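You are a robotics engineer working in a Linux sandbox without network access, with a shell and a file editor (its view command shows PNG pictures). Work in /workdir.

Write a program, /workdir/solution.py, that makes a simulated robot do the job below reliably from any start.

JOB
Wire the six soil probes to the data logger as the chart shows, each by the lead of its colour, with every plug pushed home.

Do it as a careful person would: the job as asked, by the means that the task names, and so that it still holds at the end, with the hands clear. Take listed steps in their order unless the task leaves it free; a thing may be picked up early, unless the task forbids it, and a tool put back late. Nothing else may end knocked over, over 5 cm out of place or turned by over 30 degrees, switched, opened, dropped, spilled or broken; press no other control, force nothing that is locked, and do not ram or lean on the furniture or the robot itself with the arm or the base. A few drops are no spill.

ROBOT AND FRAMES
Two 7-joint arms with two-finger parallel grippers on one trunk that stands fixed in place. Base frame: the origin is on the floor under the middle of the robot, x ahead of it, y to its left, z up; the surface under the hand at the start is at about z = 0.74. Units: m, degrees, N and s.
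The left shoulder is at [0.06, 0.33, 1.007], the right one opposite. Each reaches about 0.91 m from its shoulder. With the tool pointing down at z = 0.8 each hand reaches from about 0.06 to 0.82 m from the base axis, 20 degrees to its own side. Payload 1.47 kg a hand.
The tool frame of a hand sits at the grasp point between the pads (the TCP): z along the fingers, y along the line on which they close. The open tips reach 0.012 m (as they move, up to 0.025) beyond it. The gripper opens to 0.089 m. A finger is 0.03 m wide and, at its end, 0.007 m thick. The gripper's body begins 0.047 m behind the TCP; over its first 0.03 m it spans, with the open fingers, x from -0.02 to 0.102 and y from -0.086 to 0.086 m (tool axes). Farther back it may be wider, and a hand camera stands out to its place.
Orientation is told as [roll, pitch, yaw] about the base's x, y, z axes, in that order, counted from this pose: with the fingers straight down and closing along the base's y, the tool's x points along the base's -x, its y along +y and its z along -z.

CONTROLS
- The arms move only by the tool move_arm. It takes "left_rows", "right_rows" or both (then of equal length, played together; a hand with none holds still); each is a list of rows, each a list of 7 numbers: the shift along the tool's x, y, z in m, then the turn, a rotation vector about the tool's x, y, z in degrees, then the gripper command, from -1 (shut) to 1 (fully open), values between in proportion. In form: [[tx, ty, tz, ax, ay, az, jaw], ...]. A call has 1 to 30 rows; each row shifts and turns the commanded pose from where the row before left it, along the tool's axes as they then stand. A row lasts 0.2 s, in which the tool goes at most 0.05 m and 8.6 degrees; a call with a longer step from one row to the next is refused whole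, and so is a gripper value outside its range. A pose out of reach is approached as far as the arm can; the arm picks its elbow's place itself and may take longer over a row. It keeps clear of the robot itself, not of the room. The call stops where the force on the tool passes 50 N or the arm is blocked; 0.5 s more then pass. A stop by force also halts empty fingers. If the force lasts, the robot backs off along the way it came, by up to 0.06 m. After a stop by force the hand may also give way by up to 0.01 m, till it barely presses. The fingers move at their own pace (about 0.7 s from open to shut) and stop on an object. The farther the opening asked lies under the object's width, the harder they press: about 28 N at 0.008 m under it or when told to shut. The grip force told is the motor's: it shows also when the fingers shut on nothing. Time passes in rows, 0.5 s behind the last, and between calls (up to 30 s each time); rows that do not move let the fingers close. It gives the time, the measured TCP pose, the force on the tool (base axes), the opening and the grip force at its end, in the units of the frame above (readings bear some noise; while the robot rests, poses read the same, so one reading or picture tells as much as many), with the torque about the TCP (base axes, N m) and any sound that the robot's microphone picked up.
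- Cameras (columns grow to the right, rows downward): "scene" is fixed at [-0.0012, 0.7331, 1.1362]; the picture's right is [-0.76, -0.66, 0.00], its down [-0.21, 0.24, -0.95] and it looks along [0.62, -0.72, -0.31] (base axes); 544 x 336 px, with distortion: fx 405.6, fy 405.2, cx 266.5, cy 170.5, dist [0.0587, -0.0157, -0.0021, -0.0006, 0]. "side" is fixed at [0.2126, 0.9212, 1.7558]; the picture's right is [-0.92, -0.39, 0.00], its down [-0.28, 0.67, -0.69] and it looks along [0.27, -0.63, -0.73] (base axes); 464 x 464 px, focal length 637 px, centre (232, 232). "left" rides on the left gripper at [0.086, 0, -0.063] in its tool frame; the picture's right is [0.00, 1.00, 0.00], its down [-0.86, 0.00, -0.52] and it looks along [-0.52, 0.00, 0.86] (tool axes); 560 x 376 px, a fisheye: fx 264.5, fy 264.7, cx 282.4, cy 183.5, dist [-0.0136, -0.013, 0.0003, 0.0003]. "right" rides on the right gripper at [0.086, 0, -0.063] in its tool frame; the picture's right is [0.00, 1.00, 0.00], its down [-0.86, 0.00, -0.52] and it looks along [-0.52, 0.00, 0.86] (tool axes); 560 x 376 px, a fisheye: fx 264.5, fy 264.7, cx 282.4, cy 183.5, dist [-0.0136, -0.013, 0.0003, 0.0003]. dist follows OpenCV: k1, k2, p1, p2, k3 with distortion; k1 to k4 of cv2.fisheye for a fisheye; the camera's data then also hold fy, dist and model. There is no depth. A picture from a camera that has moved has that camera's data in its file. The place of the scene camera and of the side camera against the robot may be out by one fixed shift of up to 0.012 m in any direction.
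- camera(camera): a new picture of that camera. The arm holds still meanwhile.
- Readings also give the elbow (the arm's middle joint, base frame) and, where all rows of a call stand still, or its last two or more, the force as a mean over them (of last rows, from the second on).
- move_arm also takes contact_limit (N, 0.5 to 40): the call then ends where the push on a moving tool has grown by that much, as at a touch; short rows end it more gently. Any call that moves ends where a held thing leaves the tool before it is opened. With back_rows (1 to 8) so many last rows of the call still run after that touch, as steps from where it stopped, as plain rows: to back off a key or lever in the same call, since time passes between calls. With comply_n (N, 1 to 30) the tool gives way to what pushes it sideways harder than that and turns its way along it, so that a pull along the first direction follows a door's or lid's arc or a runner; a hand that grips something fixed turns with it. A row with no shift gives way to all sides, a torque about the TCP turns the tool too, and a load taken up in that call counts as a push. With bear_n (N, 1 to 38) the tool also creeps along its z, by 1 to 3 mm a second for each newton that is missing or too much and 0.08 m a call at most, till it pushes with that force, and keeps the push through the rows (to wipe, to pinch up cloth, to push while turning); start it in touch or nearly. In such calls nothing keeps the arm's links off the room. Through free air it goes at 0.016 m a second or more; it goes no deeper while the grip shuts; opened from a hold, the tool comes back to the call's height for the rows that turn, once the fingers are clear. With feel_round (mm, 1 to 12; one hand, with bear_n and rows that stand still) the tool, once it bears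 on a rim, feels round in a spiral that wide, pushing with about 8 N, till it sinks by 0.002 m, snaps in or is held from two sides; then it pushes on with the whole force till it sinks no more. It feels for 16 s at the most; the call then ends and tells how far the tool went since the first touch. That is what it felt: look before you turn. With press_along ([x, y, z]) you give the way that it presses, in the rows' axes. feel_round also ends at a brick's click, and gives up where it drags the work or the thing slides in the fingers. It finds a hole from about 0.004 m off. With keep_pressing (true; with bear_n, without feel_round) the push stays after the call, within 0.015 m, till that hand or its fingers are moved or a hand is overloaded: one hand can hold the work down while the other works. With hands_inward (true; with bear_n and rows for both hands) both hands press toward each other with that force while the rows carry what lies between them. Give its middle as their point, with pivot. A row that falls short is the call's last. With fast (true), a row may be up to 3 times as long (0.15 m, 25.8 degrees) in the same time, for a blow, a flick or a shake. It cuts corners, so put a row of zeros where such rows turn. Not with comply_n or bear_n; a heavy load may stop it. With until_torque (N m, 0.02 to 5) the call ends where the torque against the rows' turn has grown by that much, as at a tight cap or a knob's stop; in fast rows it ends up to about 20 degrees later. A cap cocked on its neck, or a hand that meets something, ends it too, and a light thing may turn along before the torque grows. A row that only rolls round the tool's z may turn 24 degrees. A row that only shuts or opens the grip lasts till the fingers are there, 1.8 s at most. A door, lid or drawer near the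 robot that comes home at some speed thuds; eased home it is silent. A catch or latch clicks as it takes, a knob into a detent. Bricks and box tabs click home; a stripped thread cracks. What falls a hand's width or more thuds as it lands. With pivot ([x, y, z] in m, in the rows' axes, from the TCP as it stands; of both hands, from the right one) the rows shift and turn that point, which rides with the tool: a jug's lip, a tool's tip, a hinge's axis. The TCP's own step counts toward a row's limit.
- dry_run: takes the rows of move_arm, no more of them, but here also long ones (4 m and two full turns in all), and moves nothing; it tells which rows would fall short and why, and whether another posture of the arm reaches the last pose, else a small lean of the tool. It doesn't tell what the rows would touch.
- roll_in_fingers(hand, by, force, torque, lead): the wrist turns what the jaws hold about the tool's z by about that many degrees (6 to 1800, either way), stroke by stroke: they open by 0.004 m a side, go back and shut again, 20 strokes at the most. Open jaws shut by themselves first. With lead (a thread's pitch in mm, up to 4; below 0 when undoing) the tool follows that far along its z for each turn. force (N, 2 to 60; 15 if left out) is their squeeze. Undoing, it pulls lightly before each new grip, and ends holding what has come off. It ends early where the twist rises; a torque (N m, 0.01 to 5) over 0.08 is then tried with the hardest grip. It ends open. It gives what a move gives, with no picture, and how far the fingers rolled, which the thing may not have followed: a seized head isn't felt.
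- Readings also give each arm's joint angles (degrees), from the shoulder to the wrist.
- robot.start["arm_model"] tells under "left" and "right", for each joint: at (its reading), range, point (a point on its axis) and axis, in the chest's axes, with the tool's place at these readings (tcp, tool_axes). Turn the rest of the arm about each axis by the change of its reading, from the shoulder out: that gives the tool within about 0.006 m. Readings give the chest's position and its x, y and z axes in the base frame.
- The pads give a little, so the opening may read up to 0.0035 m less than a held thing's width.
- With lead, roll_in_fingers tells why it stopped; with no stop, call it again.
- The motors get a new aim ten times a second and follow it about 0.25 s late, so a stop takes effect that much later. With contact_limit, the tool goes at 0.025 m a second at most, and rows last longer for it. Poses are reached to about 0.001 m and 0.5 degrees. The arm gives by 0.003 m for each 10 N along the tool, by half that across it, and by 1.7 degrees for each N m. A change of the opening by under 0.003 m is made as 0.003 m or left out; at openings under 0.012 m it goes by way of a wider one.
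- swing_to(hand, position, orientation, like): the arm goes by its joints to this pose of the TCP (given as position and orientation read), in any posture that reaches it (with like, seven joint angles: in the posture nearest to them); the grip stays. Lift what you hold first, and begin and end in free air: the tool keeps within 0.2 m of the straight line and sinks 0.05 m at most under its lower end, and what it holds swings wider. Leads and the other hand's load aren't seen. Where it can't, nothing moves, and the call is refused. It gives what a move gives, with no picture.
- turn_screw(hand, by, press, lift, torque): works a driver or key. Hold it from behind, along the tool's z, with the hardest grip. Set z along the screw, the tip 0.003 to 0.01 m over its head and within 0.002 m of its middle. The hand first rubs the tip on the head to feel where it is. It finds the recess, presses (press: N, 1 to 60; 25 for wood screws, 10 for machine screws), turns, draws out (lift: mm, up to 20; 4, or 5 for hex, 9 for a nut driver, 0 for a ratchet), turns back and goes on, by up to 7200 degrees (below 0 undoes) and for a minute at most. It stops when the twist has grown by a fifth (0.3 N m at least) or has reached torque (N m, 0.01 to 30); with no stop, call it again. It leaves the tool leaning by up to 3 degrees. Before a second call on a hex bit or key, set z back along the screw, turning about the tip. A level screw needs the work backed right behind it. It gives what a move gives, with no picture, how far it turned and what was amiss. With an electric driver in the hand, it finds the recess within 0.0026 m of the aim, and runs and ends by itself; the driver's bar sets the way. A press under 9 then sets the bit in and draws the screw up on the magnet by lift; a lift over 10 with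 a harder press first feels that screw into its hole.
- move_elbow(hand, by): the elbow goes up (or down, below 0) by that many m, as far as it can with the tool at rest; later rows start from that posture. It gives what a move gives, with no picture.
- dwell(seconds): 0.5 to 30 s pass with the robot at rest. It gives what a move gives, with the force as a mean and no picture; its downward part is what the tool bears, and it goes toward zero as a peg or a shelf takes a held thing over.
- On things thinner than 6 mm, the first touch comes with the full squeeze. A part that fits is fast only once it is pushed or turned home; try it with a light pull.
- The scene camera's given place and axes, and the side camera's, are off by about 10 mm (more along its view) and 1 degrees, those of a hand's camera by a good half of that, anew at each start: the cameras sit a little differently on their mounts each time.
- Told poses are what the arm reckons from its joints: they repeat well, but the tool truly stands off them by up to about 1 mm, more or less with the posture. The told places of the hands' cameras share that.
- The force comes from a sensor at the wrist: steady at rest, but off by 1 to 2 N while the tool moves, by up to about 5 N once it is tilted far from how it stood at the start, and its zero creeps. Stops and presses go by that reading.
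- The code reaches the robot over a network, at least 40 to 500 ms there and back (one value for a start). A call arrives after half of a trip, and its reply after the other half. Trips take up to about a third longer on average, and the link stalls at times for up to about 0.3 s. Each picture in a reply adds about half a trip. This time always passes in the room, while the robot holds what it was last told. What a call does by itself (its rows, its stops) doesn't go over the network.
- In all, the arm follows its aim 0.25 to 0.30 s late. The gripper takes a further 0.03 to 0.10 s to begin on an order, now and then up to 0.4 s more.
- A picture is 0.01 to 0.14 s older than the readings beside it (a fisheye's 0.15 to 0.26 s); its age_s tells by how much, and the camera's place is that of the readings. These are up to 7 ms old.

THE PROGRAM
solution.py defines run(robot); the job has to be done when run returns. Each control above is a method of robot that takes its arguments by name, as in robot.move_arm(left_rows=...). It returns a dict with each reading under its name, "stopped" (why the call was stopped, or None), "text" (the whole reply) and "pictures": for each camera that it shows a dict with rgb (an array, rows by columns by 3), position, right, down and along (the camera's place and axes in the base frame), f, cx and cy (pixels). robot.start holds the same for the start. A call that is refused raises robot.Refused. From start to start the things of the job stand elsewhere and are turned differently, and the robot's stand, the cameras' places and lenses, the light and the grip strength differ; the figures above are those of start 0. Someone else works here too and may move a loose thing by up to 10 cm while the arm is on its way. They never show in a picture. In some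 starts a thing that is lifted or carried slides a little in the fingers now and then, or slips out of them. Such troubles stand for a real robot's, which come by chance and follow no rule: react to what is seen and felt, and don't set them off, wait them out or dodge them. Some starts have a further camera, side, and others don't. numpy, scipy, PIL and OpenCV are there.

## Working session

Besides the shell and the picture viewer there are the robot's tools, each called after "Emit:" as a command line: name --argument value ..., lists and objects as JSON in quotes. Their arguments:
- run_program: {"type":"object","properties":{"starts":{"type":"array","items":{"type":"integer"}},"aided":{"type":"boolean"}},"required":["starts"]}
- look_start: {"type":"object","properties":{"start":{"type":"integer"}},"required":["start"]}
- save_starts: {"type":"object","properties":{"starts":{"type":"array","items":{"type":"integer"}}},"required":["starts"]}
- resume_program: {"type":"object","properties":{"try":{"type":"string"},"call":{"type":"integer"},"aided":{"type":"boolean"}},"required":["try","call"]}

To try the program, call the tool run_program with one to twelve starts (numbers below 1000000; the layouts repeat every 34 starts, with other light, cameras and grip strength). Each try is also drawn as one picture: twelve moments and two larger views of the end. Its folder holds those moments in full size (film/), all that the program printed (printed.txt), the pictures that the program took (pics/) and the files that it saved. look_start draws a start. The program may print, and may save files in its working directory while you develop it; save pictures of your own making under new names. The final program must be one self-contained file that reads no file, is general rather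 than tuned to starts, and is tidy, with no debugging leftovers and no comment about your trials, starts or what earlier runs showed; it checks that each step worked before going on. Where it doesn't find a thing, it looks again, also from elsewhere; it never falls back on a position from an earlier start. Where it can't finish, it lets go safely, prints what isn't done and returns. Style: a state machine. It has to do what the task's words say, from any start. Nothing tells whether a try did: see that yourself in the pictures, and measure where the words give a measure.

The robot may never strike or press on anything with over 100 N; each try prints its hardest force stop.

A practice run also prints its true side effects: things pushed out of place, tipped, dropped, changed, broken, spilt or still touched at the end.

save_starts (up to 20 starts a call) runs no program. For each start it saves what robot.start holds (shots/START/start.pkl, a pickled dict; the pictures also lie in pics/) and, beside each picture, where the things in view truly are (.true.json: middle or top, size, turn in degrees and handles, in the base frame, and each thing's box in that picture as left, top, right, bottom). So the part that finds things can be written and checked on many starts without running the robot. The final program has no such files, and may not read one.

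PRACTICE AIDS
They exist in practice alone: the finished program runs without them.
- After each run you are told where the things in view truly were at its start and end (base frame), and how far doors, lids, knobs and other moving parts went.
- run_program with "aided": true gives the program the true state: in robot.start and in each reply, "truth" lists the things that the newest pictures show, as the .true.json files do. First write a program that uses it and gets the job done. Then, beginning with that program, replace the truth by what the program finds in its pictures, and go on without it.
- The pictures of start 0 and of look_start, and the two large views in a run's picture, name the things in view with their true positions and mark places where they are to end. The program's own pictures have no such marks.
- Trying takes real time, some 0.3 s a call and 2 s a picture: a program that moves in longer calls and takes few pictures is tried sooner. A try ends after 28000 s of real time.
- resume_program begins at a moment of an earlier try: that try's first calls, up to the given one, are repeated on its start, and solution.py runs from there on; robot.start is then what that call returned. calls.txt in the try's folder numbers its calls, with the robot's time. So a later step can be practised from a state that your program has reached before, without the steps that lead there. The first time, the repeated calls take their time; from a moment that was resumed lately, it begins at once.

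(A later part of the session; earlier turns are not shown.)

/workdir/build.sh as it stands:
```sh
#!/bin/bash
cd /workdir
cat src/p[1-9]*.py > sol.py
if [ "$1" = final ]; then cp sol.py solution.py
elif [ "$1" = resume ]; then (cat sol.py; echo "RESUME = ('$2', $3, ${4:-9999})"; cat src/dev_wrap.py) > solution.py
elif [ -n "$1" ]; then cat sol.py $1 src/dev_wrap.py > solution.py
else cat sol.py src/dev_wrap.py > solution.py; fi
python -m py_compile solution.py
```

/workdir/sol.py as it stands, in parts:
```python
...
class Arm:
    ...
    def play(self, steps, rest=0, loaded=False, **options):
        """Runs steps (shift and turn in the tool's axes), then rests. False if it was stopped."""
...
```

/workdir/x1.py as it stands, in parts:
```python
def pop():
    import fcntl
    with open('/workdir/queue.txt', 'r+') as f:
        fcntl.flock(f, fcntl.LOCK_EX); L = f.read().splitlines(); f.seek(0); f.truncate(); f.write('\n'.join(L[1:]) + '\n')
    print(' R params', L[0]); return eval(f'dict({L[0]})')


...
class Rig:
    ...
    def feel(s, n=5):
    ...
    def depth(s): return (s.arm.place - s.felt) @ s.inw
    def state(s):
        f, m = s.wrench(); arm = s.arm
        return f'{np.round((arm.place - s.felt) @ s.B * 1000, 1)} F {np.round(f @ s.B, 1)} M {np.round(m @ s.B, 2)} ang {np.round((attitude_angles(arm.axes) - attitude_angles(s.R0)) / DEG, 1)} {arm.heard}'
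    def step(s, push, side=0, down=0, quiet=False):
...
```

```bash
cd /workdir; grep -hv '^  #' runs/03[567]*/out.txt
```

```text
 R params st=('022_start29',163)
 R felt [12.5 -0.7  0.4] [0. 0. 0.] F [-1.1 -0.5  0.1] M [-0.02  0.01  0.02] ang [-0.2 -0.6 -0.2]  centre [-0.  1.  0.]
 R 9 0.0 0.0 [ 0.9 -0.1  0.2] F [-8.4 -0.5 -0.8] M [0.   0.01 0.02] ang [ 0.2 -1.1 -0.2] 
 R 10 0 0 [ 1.2 -0.3  0.3] F [-9.2 -0.3 -0.7] M [-0.   -0.02  0.02] ang [ 0.4 -1.2 -0.2] 
 R 11 0 0 [ 1.2 -0.5  0.1] F [-9.  -0.2 -0.7] M [-0.03  0.03  0.  ] ang [ 0.6 -1.  -0. ] 
 R 12 0 0 [ 1.5 -0.4  0.2] F [-11.   -0.8  -1.3] M [ 0.01 -0.    0.01] ang [ 0.5 -1.2  0. ] 
 R 13 0 0 [ 1.7 -0.4  0.1] F [-11.9  -0.2  -0.2] M [-0.02  0.02  0.  ] ang [ 0.5 -1.1  0. ] 
 R 14 0 0 [ 2.  -0.2  0.3] F [-12.5  -0.9  -1. ] M [ 0.02 -0.    0.02] ang [ 0.6 -1.4 -0.5] 
 R 15 0 0 [ 2.5 -0.2  0.5] F [-15.    0.5  -0.3] M [-0.01 -0.02  0.01] ang [ 0.7 -1.5 -0.4] 
 R 16 0 0 [ 5.4 -0.3 -0.2] F [-8.  -3.3 -3.4] M [ 0.   -0.01  0.01] ang [ 1.1 -0.7 -0.5] heard: snap
 R params st=('022_start29',163),down=6
 R felt [12.4 -1.2  0.5] [0. 0. 0.] F [-1.  -0.4  0.4] M [-0.01 -0.01  0.  ] ang [ 0.5 -0.7  0.3]  centre [-0.  1.  0.]
 R 9 0.0 5.4 [ 0.3  0.1 -0.2] F [-7.8  0.1  4.5] M [ 0.02  0.01 -0.01] ang [ 0.2 -0.5  0.4] 
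 R 10 0 6 [ 0.5  0.2 -0.3] F [-8.5 -1.2  5.4] M [ 0.03 -0.01  0.01] ang [ 0.1 -0.5  0.3] 
 R 11 0 6 [ 0.8  0.2 -0.4] F [-10.1  -0.4   4.8] M [-0.02 -0.04 -0.01] ang [ 0.3 -0.3  0.4] 
 R 12 0 6 [ 0.9  0.3 -0.7] F [-10.8  -0.    4.8] M [-0.01 -0.03 -0.  ] ang [0.4 0.1 0.2] 
 R 13 0 6 [ 1.3  0.2 -0.9] F [-12.3   0.2   5.7] M [-0.02  0.    0.01] ang [0.5 0.4 0.3] 
 R 14 0 6 [ 1.5 -0.  -0.9] F [-13.6   0.2   5.8] M [-0.02 -0.01 -0.  ] ang [0.4 0.4 0.3] 
 R 15 0 6 [ 1.6  0.1 -1. ] F [-13.6  -1.    4.7] M [-0.02  0.   -0.  ] ang [0.3 0.5 0. ] 
 R 16 0 6 [ 1.6  0.1 -1. ] F [-13.6  -0.9   4.7] M [-0.01  0.02 -0.  ] ang [0.3 0.5 0. ] 
 R 17 0 6 [ 5.5  0.3 -1. ] F [-9.8 -2.7  3.3] M [-0.    0.06 -0.01] ang [ 0.3  0.6 -0.1] heard: snap
 R params st=('022_start29',163),down=12
 R felt [12.6 -1.2  0.5] [0. 0. 0.] F [-0.3 -0.5 -0.3] M [ 0.03 -0.    0.01] ang [ 0.2 -0.8  0.4]  centre [-0.  1.  0.]
 R 9 0.0 10.8 [ 0.2  0.  -1.5] F [-7.4 -0.3  8.6] M [0.   0.01 0.01] ang [ 0.4 -0.4  0.4] 
 R 10 0 12 [ 0.2  0.  -1.9] F [-6.4 -1.4  8.9] M [-0.01  0.05  0.01] ang [ 0.6 -0.2  0.4] 
 R 11 0 12 [ 0.3  0.2 -2.3] F [-10.1  -0.4  10.6] M [0.03 0.11 0.02] ang [ 0.5 -0.5  0.5] 
 R 12 0 12 [ 0.9 -0.  -2.8] F [-9.8 -0.8 10.3] M [0.   0.14 0.01] ang [ 0.7 -2.   0.4] 
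 R 13 0 12 [ 1.4  0.2 -2.7] F [-10.6  -1.5   9.6] M [0.04 0.1  0.02] ang [ 0.6 -3.3  0.4] 
 R 14 0 12 [ 1.8  0.  -3.3] F [-12.   -1.5   9.8] M [-0.03  0.15  0.  ] ang [ 1.  -4.5  0.3] 
 R 15 0 12 [ 2.6 -0.  -3.3] F [-13.6   0.3   9.4] M [-0.05  0.11 -0.01] ang [ 1.  -6.2  0.4] 
 R 16 0 12 [ 2.9  0.  -3.6] F [-13.7  -1.4  10.6] M [0.   0.15 0.01] ang [ 0.9 -6.9  0.4] 
 R 17 0 12 [ 3.7 -0.1 -3.6] F [-14.4  -1.7  10.2] M [-0.02  0.15  0.02] ang [ 0.8 -8.5  0.6] 
 R 18 0 12 [ 8.5  0.9 -3.5] F [-9.4 -2.5  7.1] M [ 0.2  -0.18 -0.07] ang [ 1.2 -9.1  0.2] 
```

```bash
cd /workdir
for r in runs/022*; do grep -m1 '== PLAN' $r/out.txt; done; grep -hv '^  #' runs/034*/out.txt; cat t20.py | head -30
```

```text
 == PLAN [0.6738 0.3746 0.7858 20.6] [0.6986 0.0981 0.7855 -1.1] [0.6740 -0.1705 0.7850 -9.1] (cpu 14)
 == PLAN [0.6039 0.2675 0.7842 7.6] [0.6481 0.0068 0.7843 -1.7] [0.6243 -0.2629 0.7844 -11.1] (cpu 14)
 == PLAN [0.6118 0.4318 0.7837 0.1] [0.5781 0.1543 0.7844 -1.4] [0.5743 -0.1113 0.7848 -9.9] (cpu 15)
 == PLAN [0.6320 0.3240 0.7846 0.8] [0.6172 0.0545 0.7850 -4.0] [0.6602 -0.2149 0.7848 -0.7] (cpu 15)
 R felt [11.1 -0.2  0.7] [0. 0. 0.] F [-0.9  0.2  0.1] M [-0.02  0.01  0.  ] ang [-0.1 -1.1 -0.1]  centre [ 0. -1.  0.]
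 R 4 2.8000000000000003 3.2 [-0.1 -0.2  0. ] F [-3.4  2.   2.3] M [-0.03 -0.02 -0.  ] ang [ 0.1 -1.1  0.1] 
 R 7 4.8999999999999995 5.6 [-0.1 -0.5 -0.2] F [-3.3  5.7  1.8] M [-0.01  0.01  0.02] ang [ 0.4 -0.9  0. ] 
 R 10 7 8 [ 0.  -0.7 -0.4] F [-7.5  6.1  5. ] M [-0.01  0.    0.01] ang [ 0.4 -0.9  0. ] 
 R 12 7 8 [ 0.3 -1.  -0.4] F [-8.5  7.9  5.2] M [0.01 0.01 0.02] ang [ 0.6 -0.9  0.2] 
 R 13 7 8 [ 0.9 -1.1 -0.4] F [-10.2   7.7   5.7] M [-0.01 -0.    0.01] ang [ 0.6 -1.   0.2] 
 R 14 7 8 [ 1.4 -1.1 -0.6] F [-12.8   7.3   6.5] M [-0.02  0.04 -0.01] ang [ 0.5 -1.2  0.1] 
 R 15 7 8 [ 1.7 -0.9 -0.4] F [-13.    7.3   5.4] M [-0.    0.01  0.  ] ang [ 0.5 -1.3  0.1] 
 R 16 7 8 [ 1.9 -0.7 -0.7] F [-15.7   6.8   7.5] M [-0.02  0.06 -0.02] ang [ 0.5 -1.4  0.1] 
 R 17 7 8 [ 2.3 -0.9 -0.8] F [-14.9   6.4   6.1] M [-0.    0.02 -0.02] ang [ 0.4 -1.8  0.1] 
 R 18 7 8 [ 3.5 -0.9 -1.1] F [-14.7   7.3   6. ] M [ 0.01  0.04 -0.03] ang [ 0.3 -2.2  0.2] 
 R 19 7 8 [ 4.7 -0.8 -1.2] F [-13.7   7.8   3.7] M [ 0.01  0.05 -0.05] ang [ 0.3 -2.3  0.2] 
 R 20 7 8 [ 6.  -0.2 -1. ] F [-14.2   8.4   5.3] M [-0.02  0.02 -0.01] ang [-0.4 -2.8  0.1] 
import sys,re
from dev import *
for run in sys.argv[1:]:
    L=log(run); lines=open(find(run)+'/out.txt').read().split('\n')
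    # state of each call
    st=None; S={}
    for l in lines:
        if l.startswith(' == '): st=l.split()[1]; 
        if l.startswith(' == GRIP'): what=' '.join(l.split()[2:3])+' '+re.search(r'> \S+ \S+',l).group(0)
        m=re.match(r'  #(\d+)',l)
        if m: S[int(m.group(1))]=(st,what if 'what' in dir() else '')
    prev=None
    for i,(n,k,r) in enumerate(L):
        if i in S and S[i][0] in('FEEL','PUSH') and n=='move_arm':
            h='left' if 'left_rows' in k else 'right'
            P=np.array(r[h+'_position']);F=np.array(r[h+'_contact_force']);M=np.array(r[h+'_wrist_torque'])
            if prev!='in': 
                print(run,i,S[i][1],'grip',r[h+'_finger_force']); P0,F0,M0=P,F,M; prev='in'; continue
            f=F-F0; m=M-M0+np.cross([-0.030,0,0.017],f)
            print('    ',np.round((P-P0)*1000,1),np.round(f,1),np.round(m,3),'SNAP' if 'snap' in r['text'] else '')
        elif i in S and S[i][0] not in('FEEL','PUSH'): prev=None
```

```bash
cd /workdir && cat > x_thr.py <<'EOF'
def run(robot):
    p = pop(); r = Rig(robot, p['st'], p.get('roll')); r.feel()
    for push in (3, 6, 8, 10, 12, 14, 15, 16, 17, 18, 19, 20, 21, 22, 23):
        k = min(1, push / 8)
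        r.step(push, p.get('side', 0) * k, p.get('down', 0) * k, quiet=push < 9)
        if 'snap' in r.arm.heard or r.depth() > 0.006: break
EOF
cat x_lib.py x_thr.py > x1.py; ./build.sh x1.py
cat > queue.txt <<'EOF'
st=('022_start29',68),roll=40,down=15,side=7
st=('022_start29',68),roll=45,down=20,side=12
EOF
```

```text
(no output)
```

Emit:
resume_program --try "022_start29" --call 68

```text
start 29: the program ran to its end; ended at 173 s after 17 calls; force stops 0; side effects: yellow lead b is still touched; picture: runs/038_start29/film.png
truly, at the start (base frame, m): probe lead middle [0.387, 0.315, 0.744]; probe plug middle [0.321, 0.168, 0.746], turned 4.0 degrees; probe plug middle [0.361, 0.156, 0.746], turned 19.0 degrees; probe lead middle [0.466, 0.474, 0.743]; probe plug middle [0.433, 0.317, 0.747], turned -45.0 degrees; probe plug middle [0.471, 0.314, 0.746], turned 132.0 degrees; probe lead middle [0.38, 0.313, 0.744]; probe plug middle [0.433, 0.164, 0.746], turned -158.0 degrees; probe plug middle [0.469, 0.177, 0.746], turned -158.0 degrees; probe lead middle [0.377, -0.094, 0.743]; probe plug middle [0.337, 0.068, 0.746], turned -172.0 degrees; probe plug middle [0.375, 0.06, 0.746], turned 6.0 degrees; probe lead middle [0.446, -0.118, 0.742]; probe plug middle [0.419, 0.041, 0.746], turned 127.0 degrees; probe plug middle [0.456, 0.043, 0.746], turned 25.0 degrees; probe lead middle [0.52, -0.099, 0.742]
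truly, at the end (base frame, m): probe lead middle [0.387, 0.315, 0.743]; probe plug middle [0.321, 0.168, 0.746], turned 160.0 degrees; probe plug middle [0.36, 0.156, 0.747], turned 48.0 degrees; probe lead middle [0.463, 0.407, 0.751]; probe plug middle [0.428, 0.304, 0.747], turned -119.0 degrees; probe plug middle [0.565, 0.268, 0.784], turned -100.0 degrees; probe lead middle [0.38, 0.313, 0.744]; probe plug middle [0.433, 0.164, 0.747], turned -158.0 degrees; probe plug middle [0.469, 0.177, 0.746], turned -158.0 degrees; probe lead middle [0.377, -0.094, 0.743]; probe plug middle [0.337, 0.068, 0.746], turned -172.0 degrees; probe plug middle [0.375, 0.06, 0.746], turned 6.0 degrees; probe lead middle [0.446, -0.118, 0.742]; probe plug middle [0.419, 0.041, 0.746], turned 127.0 degrees; probe plug middle [0.456, 0.043, 0.746], turned 25.0 degrees; probe lead middle [0.521, -0.098, 0.743]
 0 not done 18 calls 21 s
```

Emit:
resume_program --try "022_start29" --call 68

```text
start 29: the program ran to its end; ended at 176 s after 16 calls; force stops 0; side effects: yellow lead b is still touched; picture: runs/039_start29/film.png
truly, at the start (base frame, m): probe lead middle [0.387, 0.315, 0.744]; probe plug middle [0.321, 0.168, 0.746], turned 4.0 degrees; probe plug middle [0.361, 0.156, 0.746], turned 19.0 degrees; probe lead middle [0.466, 0.474, 0.743]; probe plug middle [0.433, 0.317, 0.747], turned -45.0 degrees; probe plug middle [0.471, 0.314, 0.746], turned 132.0 degrees; probe lead middle [0.38, 0.313, 0.744]; probe plug middle [0.433, 0.164, 0.746], turned -158.0 degrees; probe plug middle [0.469, 0.177, 0.746], turned -158.0 degrees; probe lead middle [0.377, -0.094, 0.743]; probe plug middle [0.337, 0.068, 0.746], turned -172.0 degrees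; probe plug middle [0.375, 0.06, 0.746], turned 6.0 degrees; probe lead middle [0.446, -0.118, 0.742]; probe plug middle [0.419, 0.041, 0.746], turned 127.0 degrees; probe plug middle [0.456, 0.043, 0.746], turned 25.0 degrees; probe lead middle [0.52, -0.099, 0.742]
truly, at the end (base frame, m): probe lead middle [0.387, 0.315, 0.743]; probe plug middle [0.321, 0.168, 0.746], turned 147.0 degrees; probe plug middle [0.36, 0.156, 0.746], turned 57.0 degrees; probe lead middle [0.466, 0.404, 0.753]; probe plug middle [0.428, 0.303, 0.747], turned -129.0 degrees; probe plug middle [0.571, 0.26, 0.785], turned -97.0 degrees; probe lead middle [0.38, 0.313, 0.744]; probe plug middle [0.433, 0.164, 0.746], turned -158.0 degrees; probe plug middle [0.469, 0.177, 0.746], turned -158.0 degrees; probe lead middle [0.377, -0.094, 0.743]; probe plug middle [0.337, 0.068, 0.746], turned -172.0 degrees; probe plug middle [0.375, 0.06, 0.746], turned 6.0 degrees; probe lead middle [0.446, -0.118, 0.742]; probe plug middle [0.419, 0.041, 0.746], turned 127.0 degrees; probe plug middle [0.456, 0.043, 0.746], turned 25.0 degrees; probe lead middle [0.521, -0.098, 0.743]
 0 not done 17 calls 25 s
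```

```bash
cd /workdir; grep -hv '^  #' runs/03[89]*/out.txt
```

```text
 R params st=('022_start29',68),roll=40,down=15,side=7
 R felt [11.2 -0.4  1. ] [0. 0. 0.] F [-0.2  0.1 -1.1] M [ 0.   -0.05 -0.02] ang [-0.6 -1.5  0.2]  centre [ 0. -1.  0.]
 R 10 7 15 [-0.6 -0.4 -1.9] F [-8.8  8.1 12.4] M [-0.02  0.02 -0.01] ang [1.5 1.4 0.3] 
 R 12 7 15 [-0.6 -0.4 -1.9] F [-8.9  8.1 12.3] M [-0.01 -0.   -0.02] ang [1.5 1.4 0.3] 
 R 14 7 15 [-0.6 -0.1 -2.1] F [-12.    7.6  14.2] M [-0.    0.02 -0.01] ang [1.1 1.4 0.3] 
 R 15 7 15 [-0.5 -0.1 -2.1] F [-14.9   7.4  13.9] M [-0.02  0.03  0.  ] ang [1.  1.1 0.3] 
 R 16 7 15 [-0.4  0.1 -2. ] F [-15.3   7.5  14. ] M [-0.03  0.01 -0.02] ang [0.6 0.7 0.2] 
 R 17 7 15 [-0.1  0.6 -2.3] F [-17.5   7.4  15.7] M [-0.03  0.09  0.01] ang [0.1 0.3 0.2] 
 R 18 7 15 [ 0.4  0.6 -2.1] F [-17.6   7.7  13.4] M [-0.03  0.04  0.02] ang [-0.5 -1.1  0.4] 
 R 19 7 15 [ 0.4  0.6 -2.1] F [-17.5   7.5  13.4] M [0.   0.05 0.04] ang [-0.5 -1.1  0.4] 
 R 20 7 15 [ 1.1  0.7 -2.1] F [-18.3   7.4  14.9] M [0.02 0.06 0.05] ang [-0.9 -2.3  0.3] 
 R 21 7 15 [ 2.   0.9 -2.2] F [-18.8   8.2  13.4] M [-0.01  0.08  0.03] ang [-0.8 -2.9  0.3] 
 R 22 7 15 [ 3.4  1.3 -2.4] F [-18.1   8.3  13.2] M [0.01 0.08 0.03] ang [-0.8 -3.7  0.2] 
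 R 23 7 15 [ 4.8  1.1 -2.2] F [-17.7   8.4  11.7] M [-0.    0.02  0.  ] ang [-1.4 -4.5  0.2] 
 R params st=('022_start29',68),roll=45,down=20,side=12
 R felt [12.2 -1.2  1. ] [0. 0. 0.] F [-0.7 -1.  -1.8] M [0.02 0.02 0.04] ang [-0.7 -2.6  1.5]  centre [ 0. -1.  0.]
 R 10 12 20 [-0.2 -0.6 -1.4] F [-6.5 12.9 14.3] M [ 0.03  0.02 -0.01] ang [ 0.4 -1.3  1.5] 
 R 12 12 20 [-0.1 -0.3 -1.6] F [-10.9  12.9  17.3] M [0.01 0.03 0.01] ang [-0.1 -1.6  1.5] 
 R 14 12 20 [ 0.1 -0.3 -1.6] F [-11.6  13.3  17.7] M [ 0.    0.   -0.02] ang [-0.4 -2.1  1.6] 
 R 15 12 20 [ 0.2 -0.1 -1.9] F [-15.1  12.5  19.8] M [-0.01  0.06  0.01] ang [-0.4 -2.1  1.5] 
 R 16 12 20 [ 0.2  0.2 -1.8] F [-14.4  12.4  18.5] M [0.02 0.06 0.06] ang [-1.1 -3.   1.5] 
 R 17 12 20 [ 0.8  0.4 -1.9] F [-17.   13.   18.8] M [0.02 0.08 0.01] ang [-1.3 -4.   1.6] 
 R 18 12 20 [ 1.2  0.4 -1.9] F [-15.1  13.6  18.6] M [ 0.01  0.06 -0.03] ang [-1.7 -5.   1.7] 
 R 19 12 20 [ 2.1  1.5 -1.9] F [-15.5  13.9  18.4] M [-0.01  0.09  0.02] ang [-2.8 -5.9  1.4] 
 R 20 12 20 [ 3.1  1.7 -2.1] F [-18.4  13.9  17.7] M [-0.01  0.11  0.  ] ang [-3.8 -7.4  1.4] 
 R 21 12 20 [ 4.5  2.  -1.9] F [-16.8  12.7  17.7] M [0.01 0.11 0.04] ang [-4.9 -8.8  1.3] 
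 R 22 12 20 [11.5 -5.9 -1.5] F [-7.2  5.8 16.1] M [-0.17 -0.02 -0.06] ang [-6.8 -9.8  0.9] 
```

```bash
cd /workdir && ls runs | tr '\n' ' '; for r in 018 019 020 021; do echo == $r; cut -c1-260 runs/$r*/out.txt | sed "s/ q \[[^]]*\]//" | tail -22; done
```

```text
003_start0 004_start0 005_start0 005_start15 005_start29 006_start0 006_start15 006_start29 007_start0 008_start0 009_start0 010_start0 011_start0 012_start14 012_start16 012_start2 012_start20 012_start32 012_start33 012_start36 012_start9 013_start29 013_start32 013_start33 014_start25 014_start29 014_start36 015_start0 016_start36 017_start36 018_start36 019_start36 020_start36 021_start36 022_start0 022_start25 022_start29 022_start36 023_start29 024_start36 025_start29 026_start29 027_start29 028_start29 029_start29 030_start29 031_start29 032_start29 033_start29 034_start29 035_start29 036_start29 037_start29 038_start29 039_start29 == 018
 RES {'bear_n': 5, 'comply_n': 1.5} (-2.2, -2.2) [ 0.4 -1.9 -3. ] [ 0.   0.5 -0. ] [-6.   1.4  0.7] []
  #28 move_ l 1 [0.5638, -0.0049, 0.8038] [-0.2, -5.7, -3.5] F [0.3, 0.6, -0.2] gap 0.0129 t 330.7 
  #29 move_ l 1 [0.5711, -0.0077, 0.8044] [-0.2, -5.6, -3.5] F [0.4, 0.3, -0.1] gap 0.0129 t 331.7 
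  #30 move_ l 1 [0.5749, -0.0088, 0.8057] [-0.2, -5.7, -3.5] F [0.1, 0.3, 0.3] gap 0.0129 t 332.8 
  #31 move_ l 12 [0.5842, -0.01, 0.8058] [-0.2, -4.8, -3.8] F [-1.4, 0.9, 0.4] gap 0.0129 t 341.8 >> the left tool went since the first touch: [0.0057, -0.0003,  | stopped in row 12 (left hand): it sank and bears again, or i
 RES {'bear_n': 5, 'feel_round': 3} (0, 0) [9.5 1.2 0.2] [-0.   0.9 -0.2] [-1.4  0.9  0.4] ['the left tool went since the first touch: [0.0057, -0.0003, 0.0004]', 'stopped in row 12 (left hand): it sank and bears again, or is held from two sides; the commanded
  #32 move_ l 1 [0.5708, -0.0085, 0.8057] [-0.2, -4.9, -3.8] F [0.0, 0.6, 0.1] gap 0.0129 t 342.8 
  #33 move_ l 1 [0.5711, -0.0079, 0.8067] [-0.1, -5.5, -3.8] F [0.1, 0.4, -0.4] gap 0.0129 t 343.8 
  #34 move_ l 1 [0.5735, -0.0087, 0.8072] [-0.1, -5.5, -3.8] F [0.5, 0.6, -0.5] gap 0.0129 t 344.9 
  #35 move_ l 12 [0.5836, -0.0104, 0.8064] [-0.1, -4.0, -3.3] F [-0.9, 0.5, -0.6] gap 0.0129 t 350.4 >> the left tool went since the first touch: [0.0052, -0.0006,  | stopped in row 12 (left hand): it sank and bears again, or 
 RES {'bear_n': 5, 'feel_round': 3} (0, 1.5) [8.9 1.6 0.8] [0.1 1.7 0.3] [-0.9  0.5 -0.6] ['the left tool went since the first touch: [0.0052, -0.0006, 0.0009]', 'stopped in row 12 (left hand): it sank and bears again, or is held from two sides; the commanded 
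  #36 move_ l 1 [0.5697, -0.0088, 0.8066] [-0.1, -4.1, -3.2] F [0.1, 0.3, -0.3] gap 0.0129 t 351.4 
  #37 move_ l 1 [0.5708, -0.0103, 0.8052] [0.1, -5.7, -3.8] F [-0.1, 0.7, -0.1] gap 0.0129 t 352.5 
  #38 move_ l 1 [0.5741, -0.0102, 0.8061] [0.1, -5.7, -3.7] F [0.1, 0.4, 0.1] gap 0.0129 t 353.5 
  #39 move_ l 12 [0.5836, -0.0107, 0.806] [1.0, -4.7, -3.4] F [-0.3, 0.5, 0.4] gap 0.0129 t 358.9 >> the left tool went since the first touch: [0.006, -0.0007, 0 | stopped in row 12 (left hand): it sank and bears again, or i
 RES {'bear_n': 5, 'feel_round': 3} (2.2, 0) [8.9 1.9 0.4] [1.2 0.9 0.3] [-0.3  0.5  0.4] ['the left tool went since the first touch: [0.006, -0.0007, 0.0007]', 'stopped in row 12 (left hand): it sank and bears again, or is held from two sides; the commanded p
  #40 move_ l 1 [0.5699, -0.009, 0.8061] [1.0, -4.7, -3.4] F [0.3, 0.4, -0.1] gap 0.0129 t 359.9 
  #41 move_ l 1 [0.5702, -0.0061, 0.8037] [-0.1, -5.6, -3.6] F [-0.1, 0.5, 0.1] gap 0.0129 t 360.9 
  #42 move_ l 1 [0.5741, -0.0063, 0.8035] [-0.1, -5.5, -3.5] F [0.1, 0.7, -0.3] gap 0.0129 t 362.0 
  #43 move_ l 12 [0.5836, -0.0104, 0.8062] [0.3, -4.6, -3.6] F [-1.3, 0.6, 0.5] gap 0.0129 t 370.3 >> the left tool went since the first touch: [0.0081, -0.0038,  | stopped in row 12 (left hand): it sank and bears again, or i
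 RES {'bear_n': 5, 'feel_round': 3} (-2.2, -2.2) [8.9 1.6 0.6] [0.5 1.1 0. ] [-1.3  0.6  0.5] ['the left tool went since the first touch: [0.0081, -0.0038, 0.003]', 'stopped in row 12 (left hand): it sank and bears again, or is held from two sides; the command
  #44 move_ l 1 [0.5702, -0.009, 0.8063] [0.3, -4.7, -3.6] F [0.3, 0.4, -0.8] gap 0.0129 t 371.3 
== 019
  #7 move_ l 6 [0.5849, -0.0113, 0.8071] [1.7, -3.0, -3.1] F [-11.4, 1.9, 1.5] gap 0.0129 t 292.1 
 RES 11 [10.3  1.2  1.5] [1.9 2.6 0.6] [-11.4   1.9   1.5]  []
  #8 move_ l 6 [0.5854, -0.0112, 0.8072] [1.6, -2.8, -3.2] F [-12.0, 0.9, 0.1] gap 0.0129 t 294.1 
 RES 12 [10.7  1.1  1.6] [1.9 2.8 0.5] [-12.    0.9   0.1]  []
  #9 move_ l 6 [0.5855, -0.0112, 0.8073] [1.6, -2.8, -3.2] F [-11.9, 0.9, 0.4] gap 0.0129 t 296.1 
 RES 13 [10.8  1.1  1.7] [1.9 2.8 0.5] [-11.9   0.9   0.4]  []
  #10 move_ l 6 [0.5855, -0.0112, 0.8073] [1.7, -2.7, -3.2] F [-13.9, 1.7, 0.9] gap 0.0129 t 298.2 
 RES 14 [10.8  1.1  1.7] [2.  2.9 0.5] [-13.9   1.7   0.9]  []
  #11 move_ l 6 [0.5909, -0.0115, 0.807] [1.1, -3.1, -3.7] F [-8.6, -1.5, -1.3] gap 0.0129 t 300.3 >> heard: snap
 RES 16 [16.3  1.   1.4] [ 1.4  2.5 -0. ] [-8.6 -1.5 -1.3] heard: snap ['heard: snap']
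  #12 move_ l 5 [0.5952, -0.0134, 0.8067] [1.1, -2.7, -3.7] F [-14.7, -1.2, -0.1] gap 0.0129 t 302.1 
 RES on [20.7  2.6  1.1] [ 1.4  2.9 -0. ] [-14.7  -1.2  -0.1] heard: snap []
  #13 move_ l 5 [0.6075, -0.0135, 0.8061] [1.0, -3.0, -3.4] F [-6.9, -2.9, -3.3] gap 0.0129 t 303.9 
 RES on [33.   1.9  0.5] [1.3 2.6 0.3] [-6.9 -2.9 -3.3] heard: snap []
  #14 move_ l 5 [0.6152, -0.0132, 0.8063] [1.1, -3.0, -3.2] F [-6.8, -2.7, -2.6] gap 0.0129 t 305.8 
 RES on [40.6  1.1  0.7] [1.4 2.6 0.5] [-6.8 -2.7 -2.6] heard: snap []
  #15 move_ l 5 [0.6233, -0.013, 0.8064] [1.1, -3.0, -2.8] F [-8.4, -2.1, -2.0] gap 0.0129 t 307.6 
 RES on [48.7  0.3  0.8] [1.3 2.6 0.9] [-8.4 -2.1 -2. ] heard: snap []
  #16 move_ l 5 [0.6313, -0.013, 0.8065] [1.2, -2.9, -2.6] F [-7.8, -1.2, -3.3] gap 0.0132 t 309.5 
 RES on [56.7 -0.2  0.9] [1.4 2.7 1.1] [-7.8 -1.2 -3.3] heard: snap []
  #17 move_ l 5 [0.6398, -0.0129, 0.8064] [1.1, -3.1, -2.4] F [-7.4, -1.2, -1.9] gap 0.0132 t 311.3 
 RES on [65.1 -0.9  0.8] [1.3 2.5 1.3] [-7.4 -1.2 -1.9] heard: snap []
== 020
  #1 move_ l 1 [0.5742, -0.0569, 0.8094] [0.0, -5.0, -2.8] F [0.1, 0.6, -0.3] gap 0.0129 t 630.2 
  #2 move_ l 3 [0.5886, -0.0567, 0.8091] [0.1, -2.1, -4.5] F [-1.3, 1.2, -1.4] gap 0.0129 t 648.0 >> the left tool went since the first touch: [0.0071, 0.0004, - | stopped in row 3 (left hand): it sank and bears again, or is
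 RES feel [13.2 -0.2 -0.3] [ 0.3  2.9 -1.7] [-1.3  1.2 -1.4] 0.0129  ['the left tool went since the first touch: [0.0071,', 'stopped in row 3 (left hand): it sank and bears ag']
  #3 move_ l 3 [0.5886, -0.0567, 0.8091] [0.1, -2.3, -4.5] F [-0.7, 0.7, 1.8] gap 0.0129 t 649.4 
 RES down [13.2 -0.2 -0.3] [ 0.3  2.7 -1.7] [-0.7  0.7  1.8] 0.0129  []
  #4 move_ l 3 [0.5886, -0.0567, 0.809] [0.1, -2.3, -4.6] F [-0.4, 0.7, 2.5] gap 0.0129 t 650.8 
 RES down [13.2 -0.2 -0.4] [ 0.3  2.7 -1.8] [-0.4  0.7  2.5] 0.0129  []
  #5 move_ l 3 [0.5885, -0.0567, 0.809] [0.1, -2.4, -4.5] F [-1.4, 1.6, 3.9] gap 0.0129 t 652.3 
 RES down [13.1 -0.2 -0.4] [ 0.3  2.6 -1.7] [-1.4  1.6  3.9] 0.0129  []
  #6 move_ l 3 [0.5885, -0.0568, 0.8089] [0.1, -2.5, -4.5] F [-2.4, 2.1, 5.4] gap 0.0129 t 653.8 
 RES down [13.1 -0.1 -0.5] [ 0.3  2.5 -1.7] [-2.4  2.1  5.4] 0.0129  []
  #7 move_ l 6 [0.5886, -0.0569, 0.8086] [0.3, -2.1, -4.5] F [-8.2, 4.4, 7.6] gap 0.0129 t 655.9 
 RES 9 [13.2 -0.  -0.8] [ 0.5  2.9 -1.7] [-8.2  4.4  7.6] 0.0129  []
  #8 move_ l 6 [0.5888, -0.057, 0.808] [0.3, -1.9, -4.6] F [-11.0, 5.4, 7.9] gap 0.0129 t 657.9 
 RES 12 [13.4  0.  -1.4] [ 0.5  3.1 -1.8] [-11.    5.4   7.9] 0.0129  []
  #9 move_ l 6 [0.589, -0.0571, 0.8079] [0.4, -1.9, -4.5] F [-11.0, 5.6, 8.0] gap 0.0129 t 660.0 
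 RES 14 [13.6  0.1 -1.5] [ 0.6  3.1 -1.7] [-11.    5.6   8. ] 0.0129  []
  #10 move_ l 6 [0.5939, -0.0573, 0.8083] [0.3, -2.0, -4.5] F [-8.4, 4.6, 7.3] gap 0.0129 t 662.0 >> heard: snap
 RES 16 [18.5  0.1 -1.1] [ 0.5  3.  -1.7] [-8.4  4.6  7.3] 0.0129 heard: snap ['heard: snap']
== 021
  #1 move_ r 1 [0.6171, -0.2838, 0.8041] [-0.1, -13.9, -0.9] F [0.2, -0.7, -0.3] gap 0.0129 t 167.7 
  #2 move_ r 3 [0.6287, -0.2841, 0.8038] [-0.9, -13.0, -1.2] F [-1.4, -0.9, -0.6] gap 0.0129 t 172.7 >> the right tool went since the first touch: [0.0054, 0.0004,  | stopped in row 3 (right hand): it sank and bears again, or 
 RES feel [10.6  0.3 -0.4] [-0.8  0.9 -0.6] [-1.4 -0.9 -0.6] 0.0129  ['the right tool went since the first touch: [0.0054', 'stopped in row 3 (right hand): it sank and bears a']
  #3 move_ r 6 [0.6294, -0.2838, 0.8039] [-0.8, -12.7, -1.3] F [-9.2, -0.8, 2.2] gap 0.0129 t 174.8 
 RES 9 [11.3 -0.  -0.3] [-0.7  1.2 -0.7] [-9.2 -0.8  2.2] 0.0129  []
  #4 move_ r 6 [0.6298, -0.2839, 0.8039] [-0.8, -12.6, -1.2] F [-11.7, 0.3, 3.1] gap 0.0129 t 176.9 
 RES 12 [11.7  0.1 -0.3] [-0.7  1.3 -0.6] [-11.7   0.3   3.1] 0.0129  []
  #5 move_ r 6 [0.6305, -0.2838, 0.8041] [-0.8, -12.5, -1.3] F [-13.4, -0.7, 3.1] gap 0.0129 t 178.9 
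 RES 14 [12.4 -0.  -0.1] [-0.7  1.4 -0.7] [-13.4  -0.7   3.1] 0.0129  []
  #6 move_ r 6 [0.6348, -0.2842, 0.8036] [-0.8, -12.6, -1.3] F [-14.7, 0.1, 3.9] gap 0.0129 t 180.9 >> heard: snap
 RES 16 [16.7  0.3 -0.6] [-0.7  1.3 -0.7] [-14.7   0.1   3.9] 0.0129 heard: snap ['heard: snap']
```

```bash
cd /workdir && cat x_tap.py; for r in 026 027 028 029; do echo == $r; grep -v '^  #' runs/$r*/out.txt | cut -c1-200 | tail -24; done
```

```text
def run(robot):
    job, state = _unsnap(robot, *ST)
    arm, b = job.arm, job.bench; s = job.route.socket; box0 = box = b.boxes[s.box]
    def report(tag):
        v = arm.look()
        f = track_box(v, b.boxes[s.box], [s.number])
        if f: b.boxes[s.box] = f
        print(' R', tag, 'tool', np.round((arm.place - P0) * 1000, 1), 'F', np.round(arm.force, 1), 'socket', np.round((b.place_of(s) - box0.sockets[s.number]) * 1000, 1) if f else None, 'mid', np.round((b.boxes[s.box].middle - box0.middle) * 1000, 1), 'gap', arm.gap, arm.heard)
    aside = (arm.place + hand_frame(arm.axes) @ job.held.tip - b.place_of(s)) @ box.across
    place, axes = b.push_pose(s, job.route.roll)
    arm.set_gap(GRIP_GAP)
    arm.move((place + aside * box.across - 0.002 * box.inward, axes), rest=2, contact_limit=6)
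    P0 = arm.place
    arm.set_gap(0.0098)
    report('fork')
    for back, on in STROKES:
        arm.feel_toward(arm.place + 0.03 * box.inward, 2.0, 0.001)
        report('touch')
        arm.shift(-back * box.inward, rest=2)
        arm.heard = ''
        arm.play(arm.steps((arm.aim[0] + (back + on) * box.inward, arm.aim[1]), (arm.aim[0], arm.aim[1]), stride=0.05)[:NR] , loaded=True)
        report(('hit', back, on))
        if 'snap' in arm.heard: break
        if NR == 1: arm.shift(-0.006 * box.inward)
== 026
 R 0.0007 tool [16.3  4.9 -0.5] aim [18.4  5.3 -0.2] F [-5.9  0.2  1.4] [ 0.    0.05 -0.01] 
 R 0.0007 tool [16.5  4.9 -0.5] aim [19.1  5.3  0.1] F [-6.7  0.   1.9] [ 0.02  0.07 -0.01] 
 R 0.0007 tool [16.6  4.9 -0.4] aim [19.8  5.2  0.6] F [-6.2  0.2  0.3] [ 0.02  0.1  -0.01] 
 R 0.0007 tool [18.2  4.9 -0.4] aim [20.5  5.2  0.7] F [-4.3  0.5 -0.5] [0.05 0.12 0.  ] 
 R 0.0007 tool [18.8  4.7 -0.4] aim [21.2  5.3  0.6] F [-4.5  0.9 -0.5] [ 0.04  0.1  -0.03] 
 R 0.0007 tool [18.8  4.7 -0.4] aim [21.9  5.5  0.4] F [-6.1  0.6  0.2] [ 0.05  0.11 -0.04] 
 R 0.0007 tool [18.9  4.8 -0.3] aim [22.6  5.5  0.5] F [-8.8  0.1  1.3] [ 0.04  0.12 -0.06] 
 R -0.0015 tool [18.8  4.8 -0.4] aim [21.1  5.5  0.8] F [-2.7  0.3 -1. ] [ 0.03  0.11 -0.06] 
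 R -0.0015 tool [18.8  4.7 -0.5] aim [19.6  5.6  0.6] F [-1.  -0.5 -3. ] [ 0.05  0.1  -0.04] 
 R -0.0015 tool [18.7  4.8 -0.6] aim [18.1  5.6 -0.2] F [ 2.  -2.  -2.6] [-0.02  0.05 -0.08] 
 R -0.0015 tool [18.1  4.9 -0.8] aim [16.6  5.1 -0.8] F [ 4.  -1.1 -1.8] [-0.03  0.01 -0.07] 
 R -0.0015 tool [14.5  4.7 -0.9] aim [15.   4.9 -1.3] F [-3.5  0.   3.5] [ 0.03 -0.02  0.  ] 
 R -0.0015 tool [12.9  4.9 -1.4] aim [13.5  4.9 -0.4] F [-0.3  0.8  1.1] [0.04 0.02 0.04] 
 R -0.0015 tool [12.7  4.4 -0.2] aim [12.1  5.2 -0.1] F [ 0.3 -0.1  0.1] [ 0.    0.04 -0.01] 
 R -0.0015 tool [10.6  5.3 -1.1] aim [10.6  5.2 -0.1] F [0.3 0.  0.3] [-0.02  0.03 -0.01] 
 R -0.0015 tool [ 9.1  4.5 -0.8] aim [ 9.1  5.2 -0. ] F [ 0.2 -0.1  0. ] [-0.01  0.   -0.01] 
 R -0.0015 tool [ 7.5  5.2 -0.4] aim [ 7.6  5.2 -0. ] F [ 0.5 -0.1 -0.1] [ 0.    0.05 -0.01] 
 R -0.0015 tool [ 6.3  5.  -0.5] aim [ 6.1  5.3 -0.1] F [ 0.3 -0.1  0.1] [0.   0.02 0.  ] 
 R -0.0015 tool [ 4.7  5.2 -0.2] aim [ 4.6  5.3 -0. ] F [ 0.4 -0.1  0.1] [0.   0.03 0.  ] 
 R -0.0015 tool [ 3.2  4.8 -0.9] aim [ 3.1  5.3 -0. ] F [0.1 0.1 0.3] [-0.03  0.01  0.  ] 
 R -0.0015 tool [ 1.5  5.4 -0.5] aim [1.6 5.4 0.1] F [ 0.4 -0.2  0.1] [0.01 0.05 0.  ] 
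 R -0.0015 tool [-0.1  4.7 -0.1] aim [0.1 5.4 0.1] F [ 0.3 -0.3  0.1] [0.02 0.04 0.  ] 
 R -0.0015 tool [-1.5  5.4 -0.9] aim [-1.4  5.3  0.1] F [ 0.  -0.1  0.3] [0. 0. 0.] 
 R -0.0015 tool [-3.1  4.9 -0.5] aim [-2.9  5.4  0.2] F [ 0.2 -0.2  0.3] [0.02 0.03 0.  ] 
== 027
 R fork tool [0.1 0.  0. ] F [ 0.   0.  -0.4] socket [-0.   0.2 -0.1] mid [-0.   0.2 -0.1] gap 0.0095 
 R touch tool [ 2.4 -0.5  0. ] F [-0.7  0.3 -0.2] socket [ 0.4 -0.2 -0.1] mid [ 0.4 -0.2 -0.1] gap 0.0095 
 R ('hit', 0.008, 0.01) tool [ 7.3  0.9 -1.1] F [-9.7  1.1 -0.2] socket [ 4.   1.1 -0.2] mid [ 2.2  1.2 -0.2] gap 0.0095 
 R touch tool [ 7.  -0.2 -0.3] F [-0.7  0.   0. ] socket [ 4.5  1.  -0.1] mid [ 2.2  1.1 -0.1] gap 0.0095 
 R ('hit', 0.008, 0.014) tool [17.5  1.6 -0.8] F [-7.   3.2  1.4] socket [14.7  2.5  0.1] mid [7.4 2.9 0.1] gap 0.0101 
 R touch tool [15.6  0.8  0. ] F [ 1.3  1.9 -0.1] socket [14.9  2.4  0.1] mid [7.2 2.9 0.1] gap 0.0101 
 R ('hit', 0.015, 0.016) tool [28.3  2.9 -0.9] F [-6.7  3.8  2.6] socket [35.2  3.9  0.1] mid [17.6  5.7  0.1] gap 0.0104 
 R touch tool [26.4  0.7 -0.2] F [-1.2  2.7  0.5] socket [35.5  3.5  0.1] mid [17.7  5.5  0.1] gap 0.0101 
 R ('hit', 0.02, 0.02) tool [44.3  1.5 -1.4] F [-4.2  3.8 -0.8] socket [59.1  2.7  0.3] mid [29.9  7.4  0.3] gap 0.0104 
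== 028
Traceback (most recent call last):
  File "solution.py", line 1481, in run
    try: _run(r)
         ~~~~^^^
  File "solution.py", line 1378, in run
    other = hold_logger(job, -0.02)
  File "solution.py", line 1365, in hold_logger
    arm.travel(place + 0.1 * UP, axes)
    ~~~~~~~~~~^^^^^^^^^^^^^^^^^^^^^^^^
  File "solution.py", line 746, in travel
    self.move((place, axes), turns=self.turns_to(place, axes, self.swivel), rest=rest)
    ~~~~~~~~~^^^^^^^^^^^^^^^^^^^^^^^^^^^^^^^^^^^^^^^^^^^^^^^^^^^^^^^^^^^^^^^^^^^^^^^^^
  File "solution.py", line 722, in move
    raise Trouble(f"the {self.hand} arm fell short of its goal")
<run_path>.Trouble: the right arm fell short of its goal
== 029
 R case 0 8 0 0 felt [13.7  0.9 -2.1] F [-0.6  0.1 -1. ] M [ 0.02 -0.01 -0.  ] pitch 1.8
 R    before [13.5  1.  -2.5] F [-4.8 -0.3  7. ] M [ 0.01 -0.04 -0.  ] pitch 2.2 [([0.565, 0.268, 0.786], 87)] 
 R    set 11  [15.3  1.5 -4. ] F [-7.4  0.4  5.7] M [-0.   -0.04  0.02] pitch 1.9
 R    pull 1.9 holder [-0.5 -0.1  0. ] [0.6226 0.1055 0.8556]
 R case 0 12 0 0 felt [19.6  2.7 -3. ] F [-0.7  0.2 -1. ] M [0.   0.01 0.  ] pitch 1.5
 R    before [19.8  3.  -7.5] F [-3.9 -0.6  6.4] M [ 0.   -0.07  0.01] pitch 2.0 [([0.565, 0.268, 0.786], 87)] 
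 R    set 11  [22.1  2.9 -9.4] F [-6.2  0.9  5.6] M [-0.03 -0.05  0.01] pitch 1.7
 R    pull 0.3 holder [-0.3 -0.2 -0.4] [0.6226 0.1055 0.8556]
 R case 0 -5 0 0 felt [27.6  3.3 -2. ] F [-0.8  0.2 -0.3] M [-0.01 -0.02  0.01] pitch 2.1
 R    before [27.8  3.6  4.2] F [ 0.1  0.2 -0.5] M [-0.02  0.02  0.  ] pitch 2.1 [([0.565, 0.268, 0.786], 87)] 
 R    set 11  [32.7  4.9  2.8] F [-5.8  1.2 -0.1] M [-0.05 -0.04  0.01] pitch 1.8
 R    pull 0.4 holder [-0.2 -0.1 -0.4] [0.6226 0.1055 0.8556]
 R case 6 0 0 0 felt [35.5 -0.1  0.8] F [-5.9  3.3  0. ] M [-0.05 -0.    0.01] pitch 2.5
 R    before [36.3  4.4  0.9] F [-2.7  0.1 -0.4] M [-0.01  0.04  0.01] pitch 2.7 [([0.565, 0.268, 0.786], 87)] 
 R    set 11  [40.5  5.8  0.2] F [-5.9  1.6  0.4] M [-0.03 -0.    0.01] pitch 2.6
 R    pull 0.7 holder [-0.3 -0.1  0.5] [0.6226 0.1055 0.8556]
 R case 0 0 4 0 felt [42.  -0.4 -3.6] F [-5.2  1.4  1. ] M [0.01 0.   0.02] pitch 7.0
 R    before [42.  -0.4 -3.6] F [-5.2  1.4  1. ] M [0.01 0.   0.02] pitch 7.0 [([0.565, 0.268, 0.786], 87)] 
 R    set 11  [46.   0.  -3.9] F [-6.1  1.6  1. ] M [-0.   -0.04  0.02] pitch 7.0
 R    pull 0.8 holder [-0.2 -0.1  0.6] [0.6226 0.1055 0.8556]
 R case 0 0 -4 0 felt [56.3  1.2  3.7] F [-3.6  0.9  0.3] M [0.   0.03 0.02] pitch -1.6
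 R    before [56.3  1.2  3.7] F [-3.6  0.9  0.3] M [0.   0.03 0.02] pitch -1.6 [([0.565, 0.268, 0.786], 87)] 
 R    set 11  [61.   2.1  3.4] F [-5.8  1.6  1.1] M [-0.03  0.04  0.02] pitch -1.7
 R    pull 0.8 holder [-0.2  0.   0.7] [0.6226 0.1055 0.8556]
```

```bash
cd /workdir
cat > x_jab.py <<'EOF'
def run(robot):
    p = pop(); r = Rig(robot, p['st'], p.get('roll')); r.feel(); arm = r.arm
    for back, A in p['strokes']:
        for k in range(2): r.step(3, 0, 0, quiet=True)
        print(' R set', r.state())
        at = arm.place
        arm.play([[*(-back / 1000 * r.inw) @ arm.axes, 0, 0, 0]], rest=2, loaded=True)
        print(' R back', r.state())
        rows = [[*(a / 1000 * r.inw) @ arm.axes, 0, 0, 0] for a in np.atleast_1d(A)]
        arm.play(rows, rest=1, loaded=True, **({'fast': True} if np.max(np.abs(A)) > 49 else {}))
        print(' R hit', back, A, 'moved', round((arm.place - at) @ r.inw * 1000, 1), r.state())
        if 'snap' in arm.heard: break
        arm.aim = arm.pose
        arm.play([], rest=3, bear_n=3, press_along=(r.inw @ arm.axes).tolist())
EOF
cat x_lib.py x_jab.py > x1.py; ./build.sh x1.py
cat > queue.txt <<'EOF'
st=('022_start29',68),strokes=[(7,22),(7,30),(7,40)]
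st=('022_start29',68),strokes=[(7,32),(7,(49,-30))]
EOF
```

```text
(no output)
```

Emit:
resume_program --try "022_start29" --call 68

```text
start 29: the program ran to its end; ended at 171 s after 17 calls; force stops 0; side effects: yellow lead b is still touched; picture: runs/040_start29/film.png
truly, at the start (base frame, m): probe lead middle [0.387, 0.315, 0.744]; probe plug middle [0.321, 0.168, 0.746], turned 4.0 degrees; probe plug middle [0.361, 0.156, 0.746], turned 19.0 degrees; probe lead middle [0.466, 0.474, 0.743]; probe plug middle [0.433, 0.317, 0.747], turned -45.0 degrees; probe plug middle [0.471, 0.314, 0.746], turned 132.0 degrees; probe lead middle [0.38, 0.313, 0.744]; probe plug middle [0.433, 0.164, 0.746], turned -158.0 degrees; probe plug middle [0.469, 0.177, 0.746], turned -158.0 degrees; probe lead middle [0.377, -0.094, 0.743]; probe plug middle [0.337, 0.068, 0.746], turned -172.0 degrees; probe plug middle [0.375, 0.06, 0.746], turned 6.0 degrees; probe lead middle [0.446, -0.118, 0.742]; probe plug middle [0.419, 0.041, 0.746], turned 127.0 degrees; probe plug middle [0.456, 0.043, 0.746], turned 25.0 degrees; probe lead middle [0.52, -0.099, 0.742]
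truly, at the end (base frame, m): probe lead middle [0.387, 0.315, 0.743]; probe plug middle [0.321, 0.168, 0.746], turned 156.0 degrees; probe plug middle [0.36, 0.156, 0.746], turned -3.0 degrees; probe lead middle [0.484, 0.408, 0.749]; probe plug middle [0.428, 0.305, 0.747], turned 11.0 degrees; probe plug middle [0.621, 0.272, 0.784], turned 114.0 degrees; probe lead middle [0.38, 0.313, 0.744]; probe plug middle [0.433, 0.164, 0.747], turned -158.0 degrees; probe plug middle [0.469, 0.177, 0.746], turned -158.0 degrees; probe lead middle [0.377, -0.094, 0.743]; probe plug middle [0.337, 0.068, 0.746], turned -172.0 degrees; probe plug middle [0.375, 0.06, 0.746], turned 6.0 degrees; probe lead middle [0.446, -0.118, 0.742]; probe plug middle [0.419, 0.041, 0.746], turned 127.0 degrees; probe plug middle [0.456, 0.043, 0.746], turned 25.0 degrees; probe lead middle [0.521, -0.098, 0.743]
 0 not done 18 calls 24 s
```

Emit:
resume_program --try "022_start29" --call 68

```text
start 29: the program ran to its end; ended at 164 s after 12 calls; force stops 0; side effects: yellow lead b is still touched; picture: runs/041_start29/film.png
truly, at the start (base frame, m): probe lead middle [0.387, 0.315, 0.744]; probe plug middle [0.321, 0.168, 0.746], turned 4.0 degrees; probe plug middle [0.361, 0.156, 0.746], turned 19.0 degrees; probe lead middle [0.466, 0.474, 0.743]; probe plug middle [0.433, 0.317, 0.747], turned -45.0 degrees; probe plug middle [0.471, 0.314, 0.746], turned 132.0 degrees; probe lead middle [0.38, 0.313, 0.744]; probe plug middle [0.433, 0.164, 0.746], turned -158.0 degrees; probe plug middle [0.469, 0.177, 0.746], turned -158.0 degrees; probe lead middle [0.377, -0.094, 0.743]; probe plug middle [0.337, 0.068, 0.746], turned -172.0 degrees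; probe plug middle [0.375, 0.06, 0.746], turned 6.0 degrees; probe lead middle [0.446, -0.118, 0.742]; probe plug middle [0.419, 0.041, 0.746], turned 127.0 degrees; probe plug middle [0.456, 0.043, 0.746], turned 25.0 degrees; probe lead middle [0.52, -0.099, 0.742]
truly, at the end (base frame, m): probe lead middle [0.387, 0.315, 0.743]; probe plug middle [0.321, 0.168, 0.746], turned 35.0 degrees; probe plug middle [0.36, 0.156, 0.746], turned 85.0 degrees; probe lead middle [0.477, 0.406, 0.75]; probe plug middle [0.428, 0.304, 0.747], turned -29.0 degrees; probe plug middle [0.597, 0.269, 0.785], turned 89.0 degrees; probe lead middle [0.38, 0.313, 0.744]; probe plug middle [0.433, 0.164, 0.747], turned -158.0 degrees; probe plug middle [0.469, 0.177, 0.746], turned -158.0 degrees; probe lead middle [0.377, -0.094, 0.743]; probe plug middle [0.337, 0.068, 0.746], turned -172.0 degrees; probe plug middle [0.375, 0.06, 0.746], turned 6.0 degrees; probe lead middle [0.446, -0.118, 0.742]; probe plug middle [0.419, 0.041, 0.746], turned 127.0 degrees; probe plug middle [0.456, 0.043, 0.746], turned 25.0 degrees; probe lead middle [0.521, -0.098, 0.743]
 0 not done 13 calls 16 s
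```

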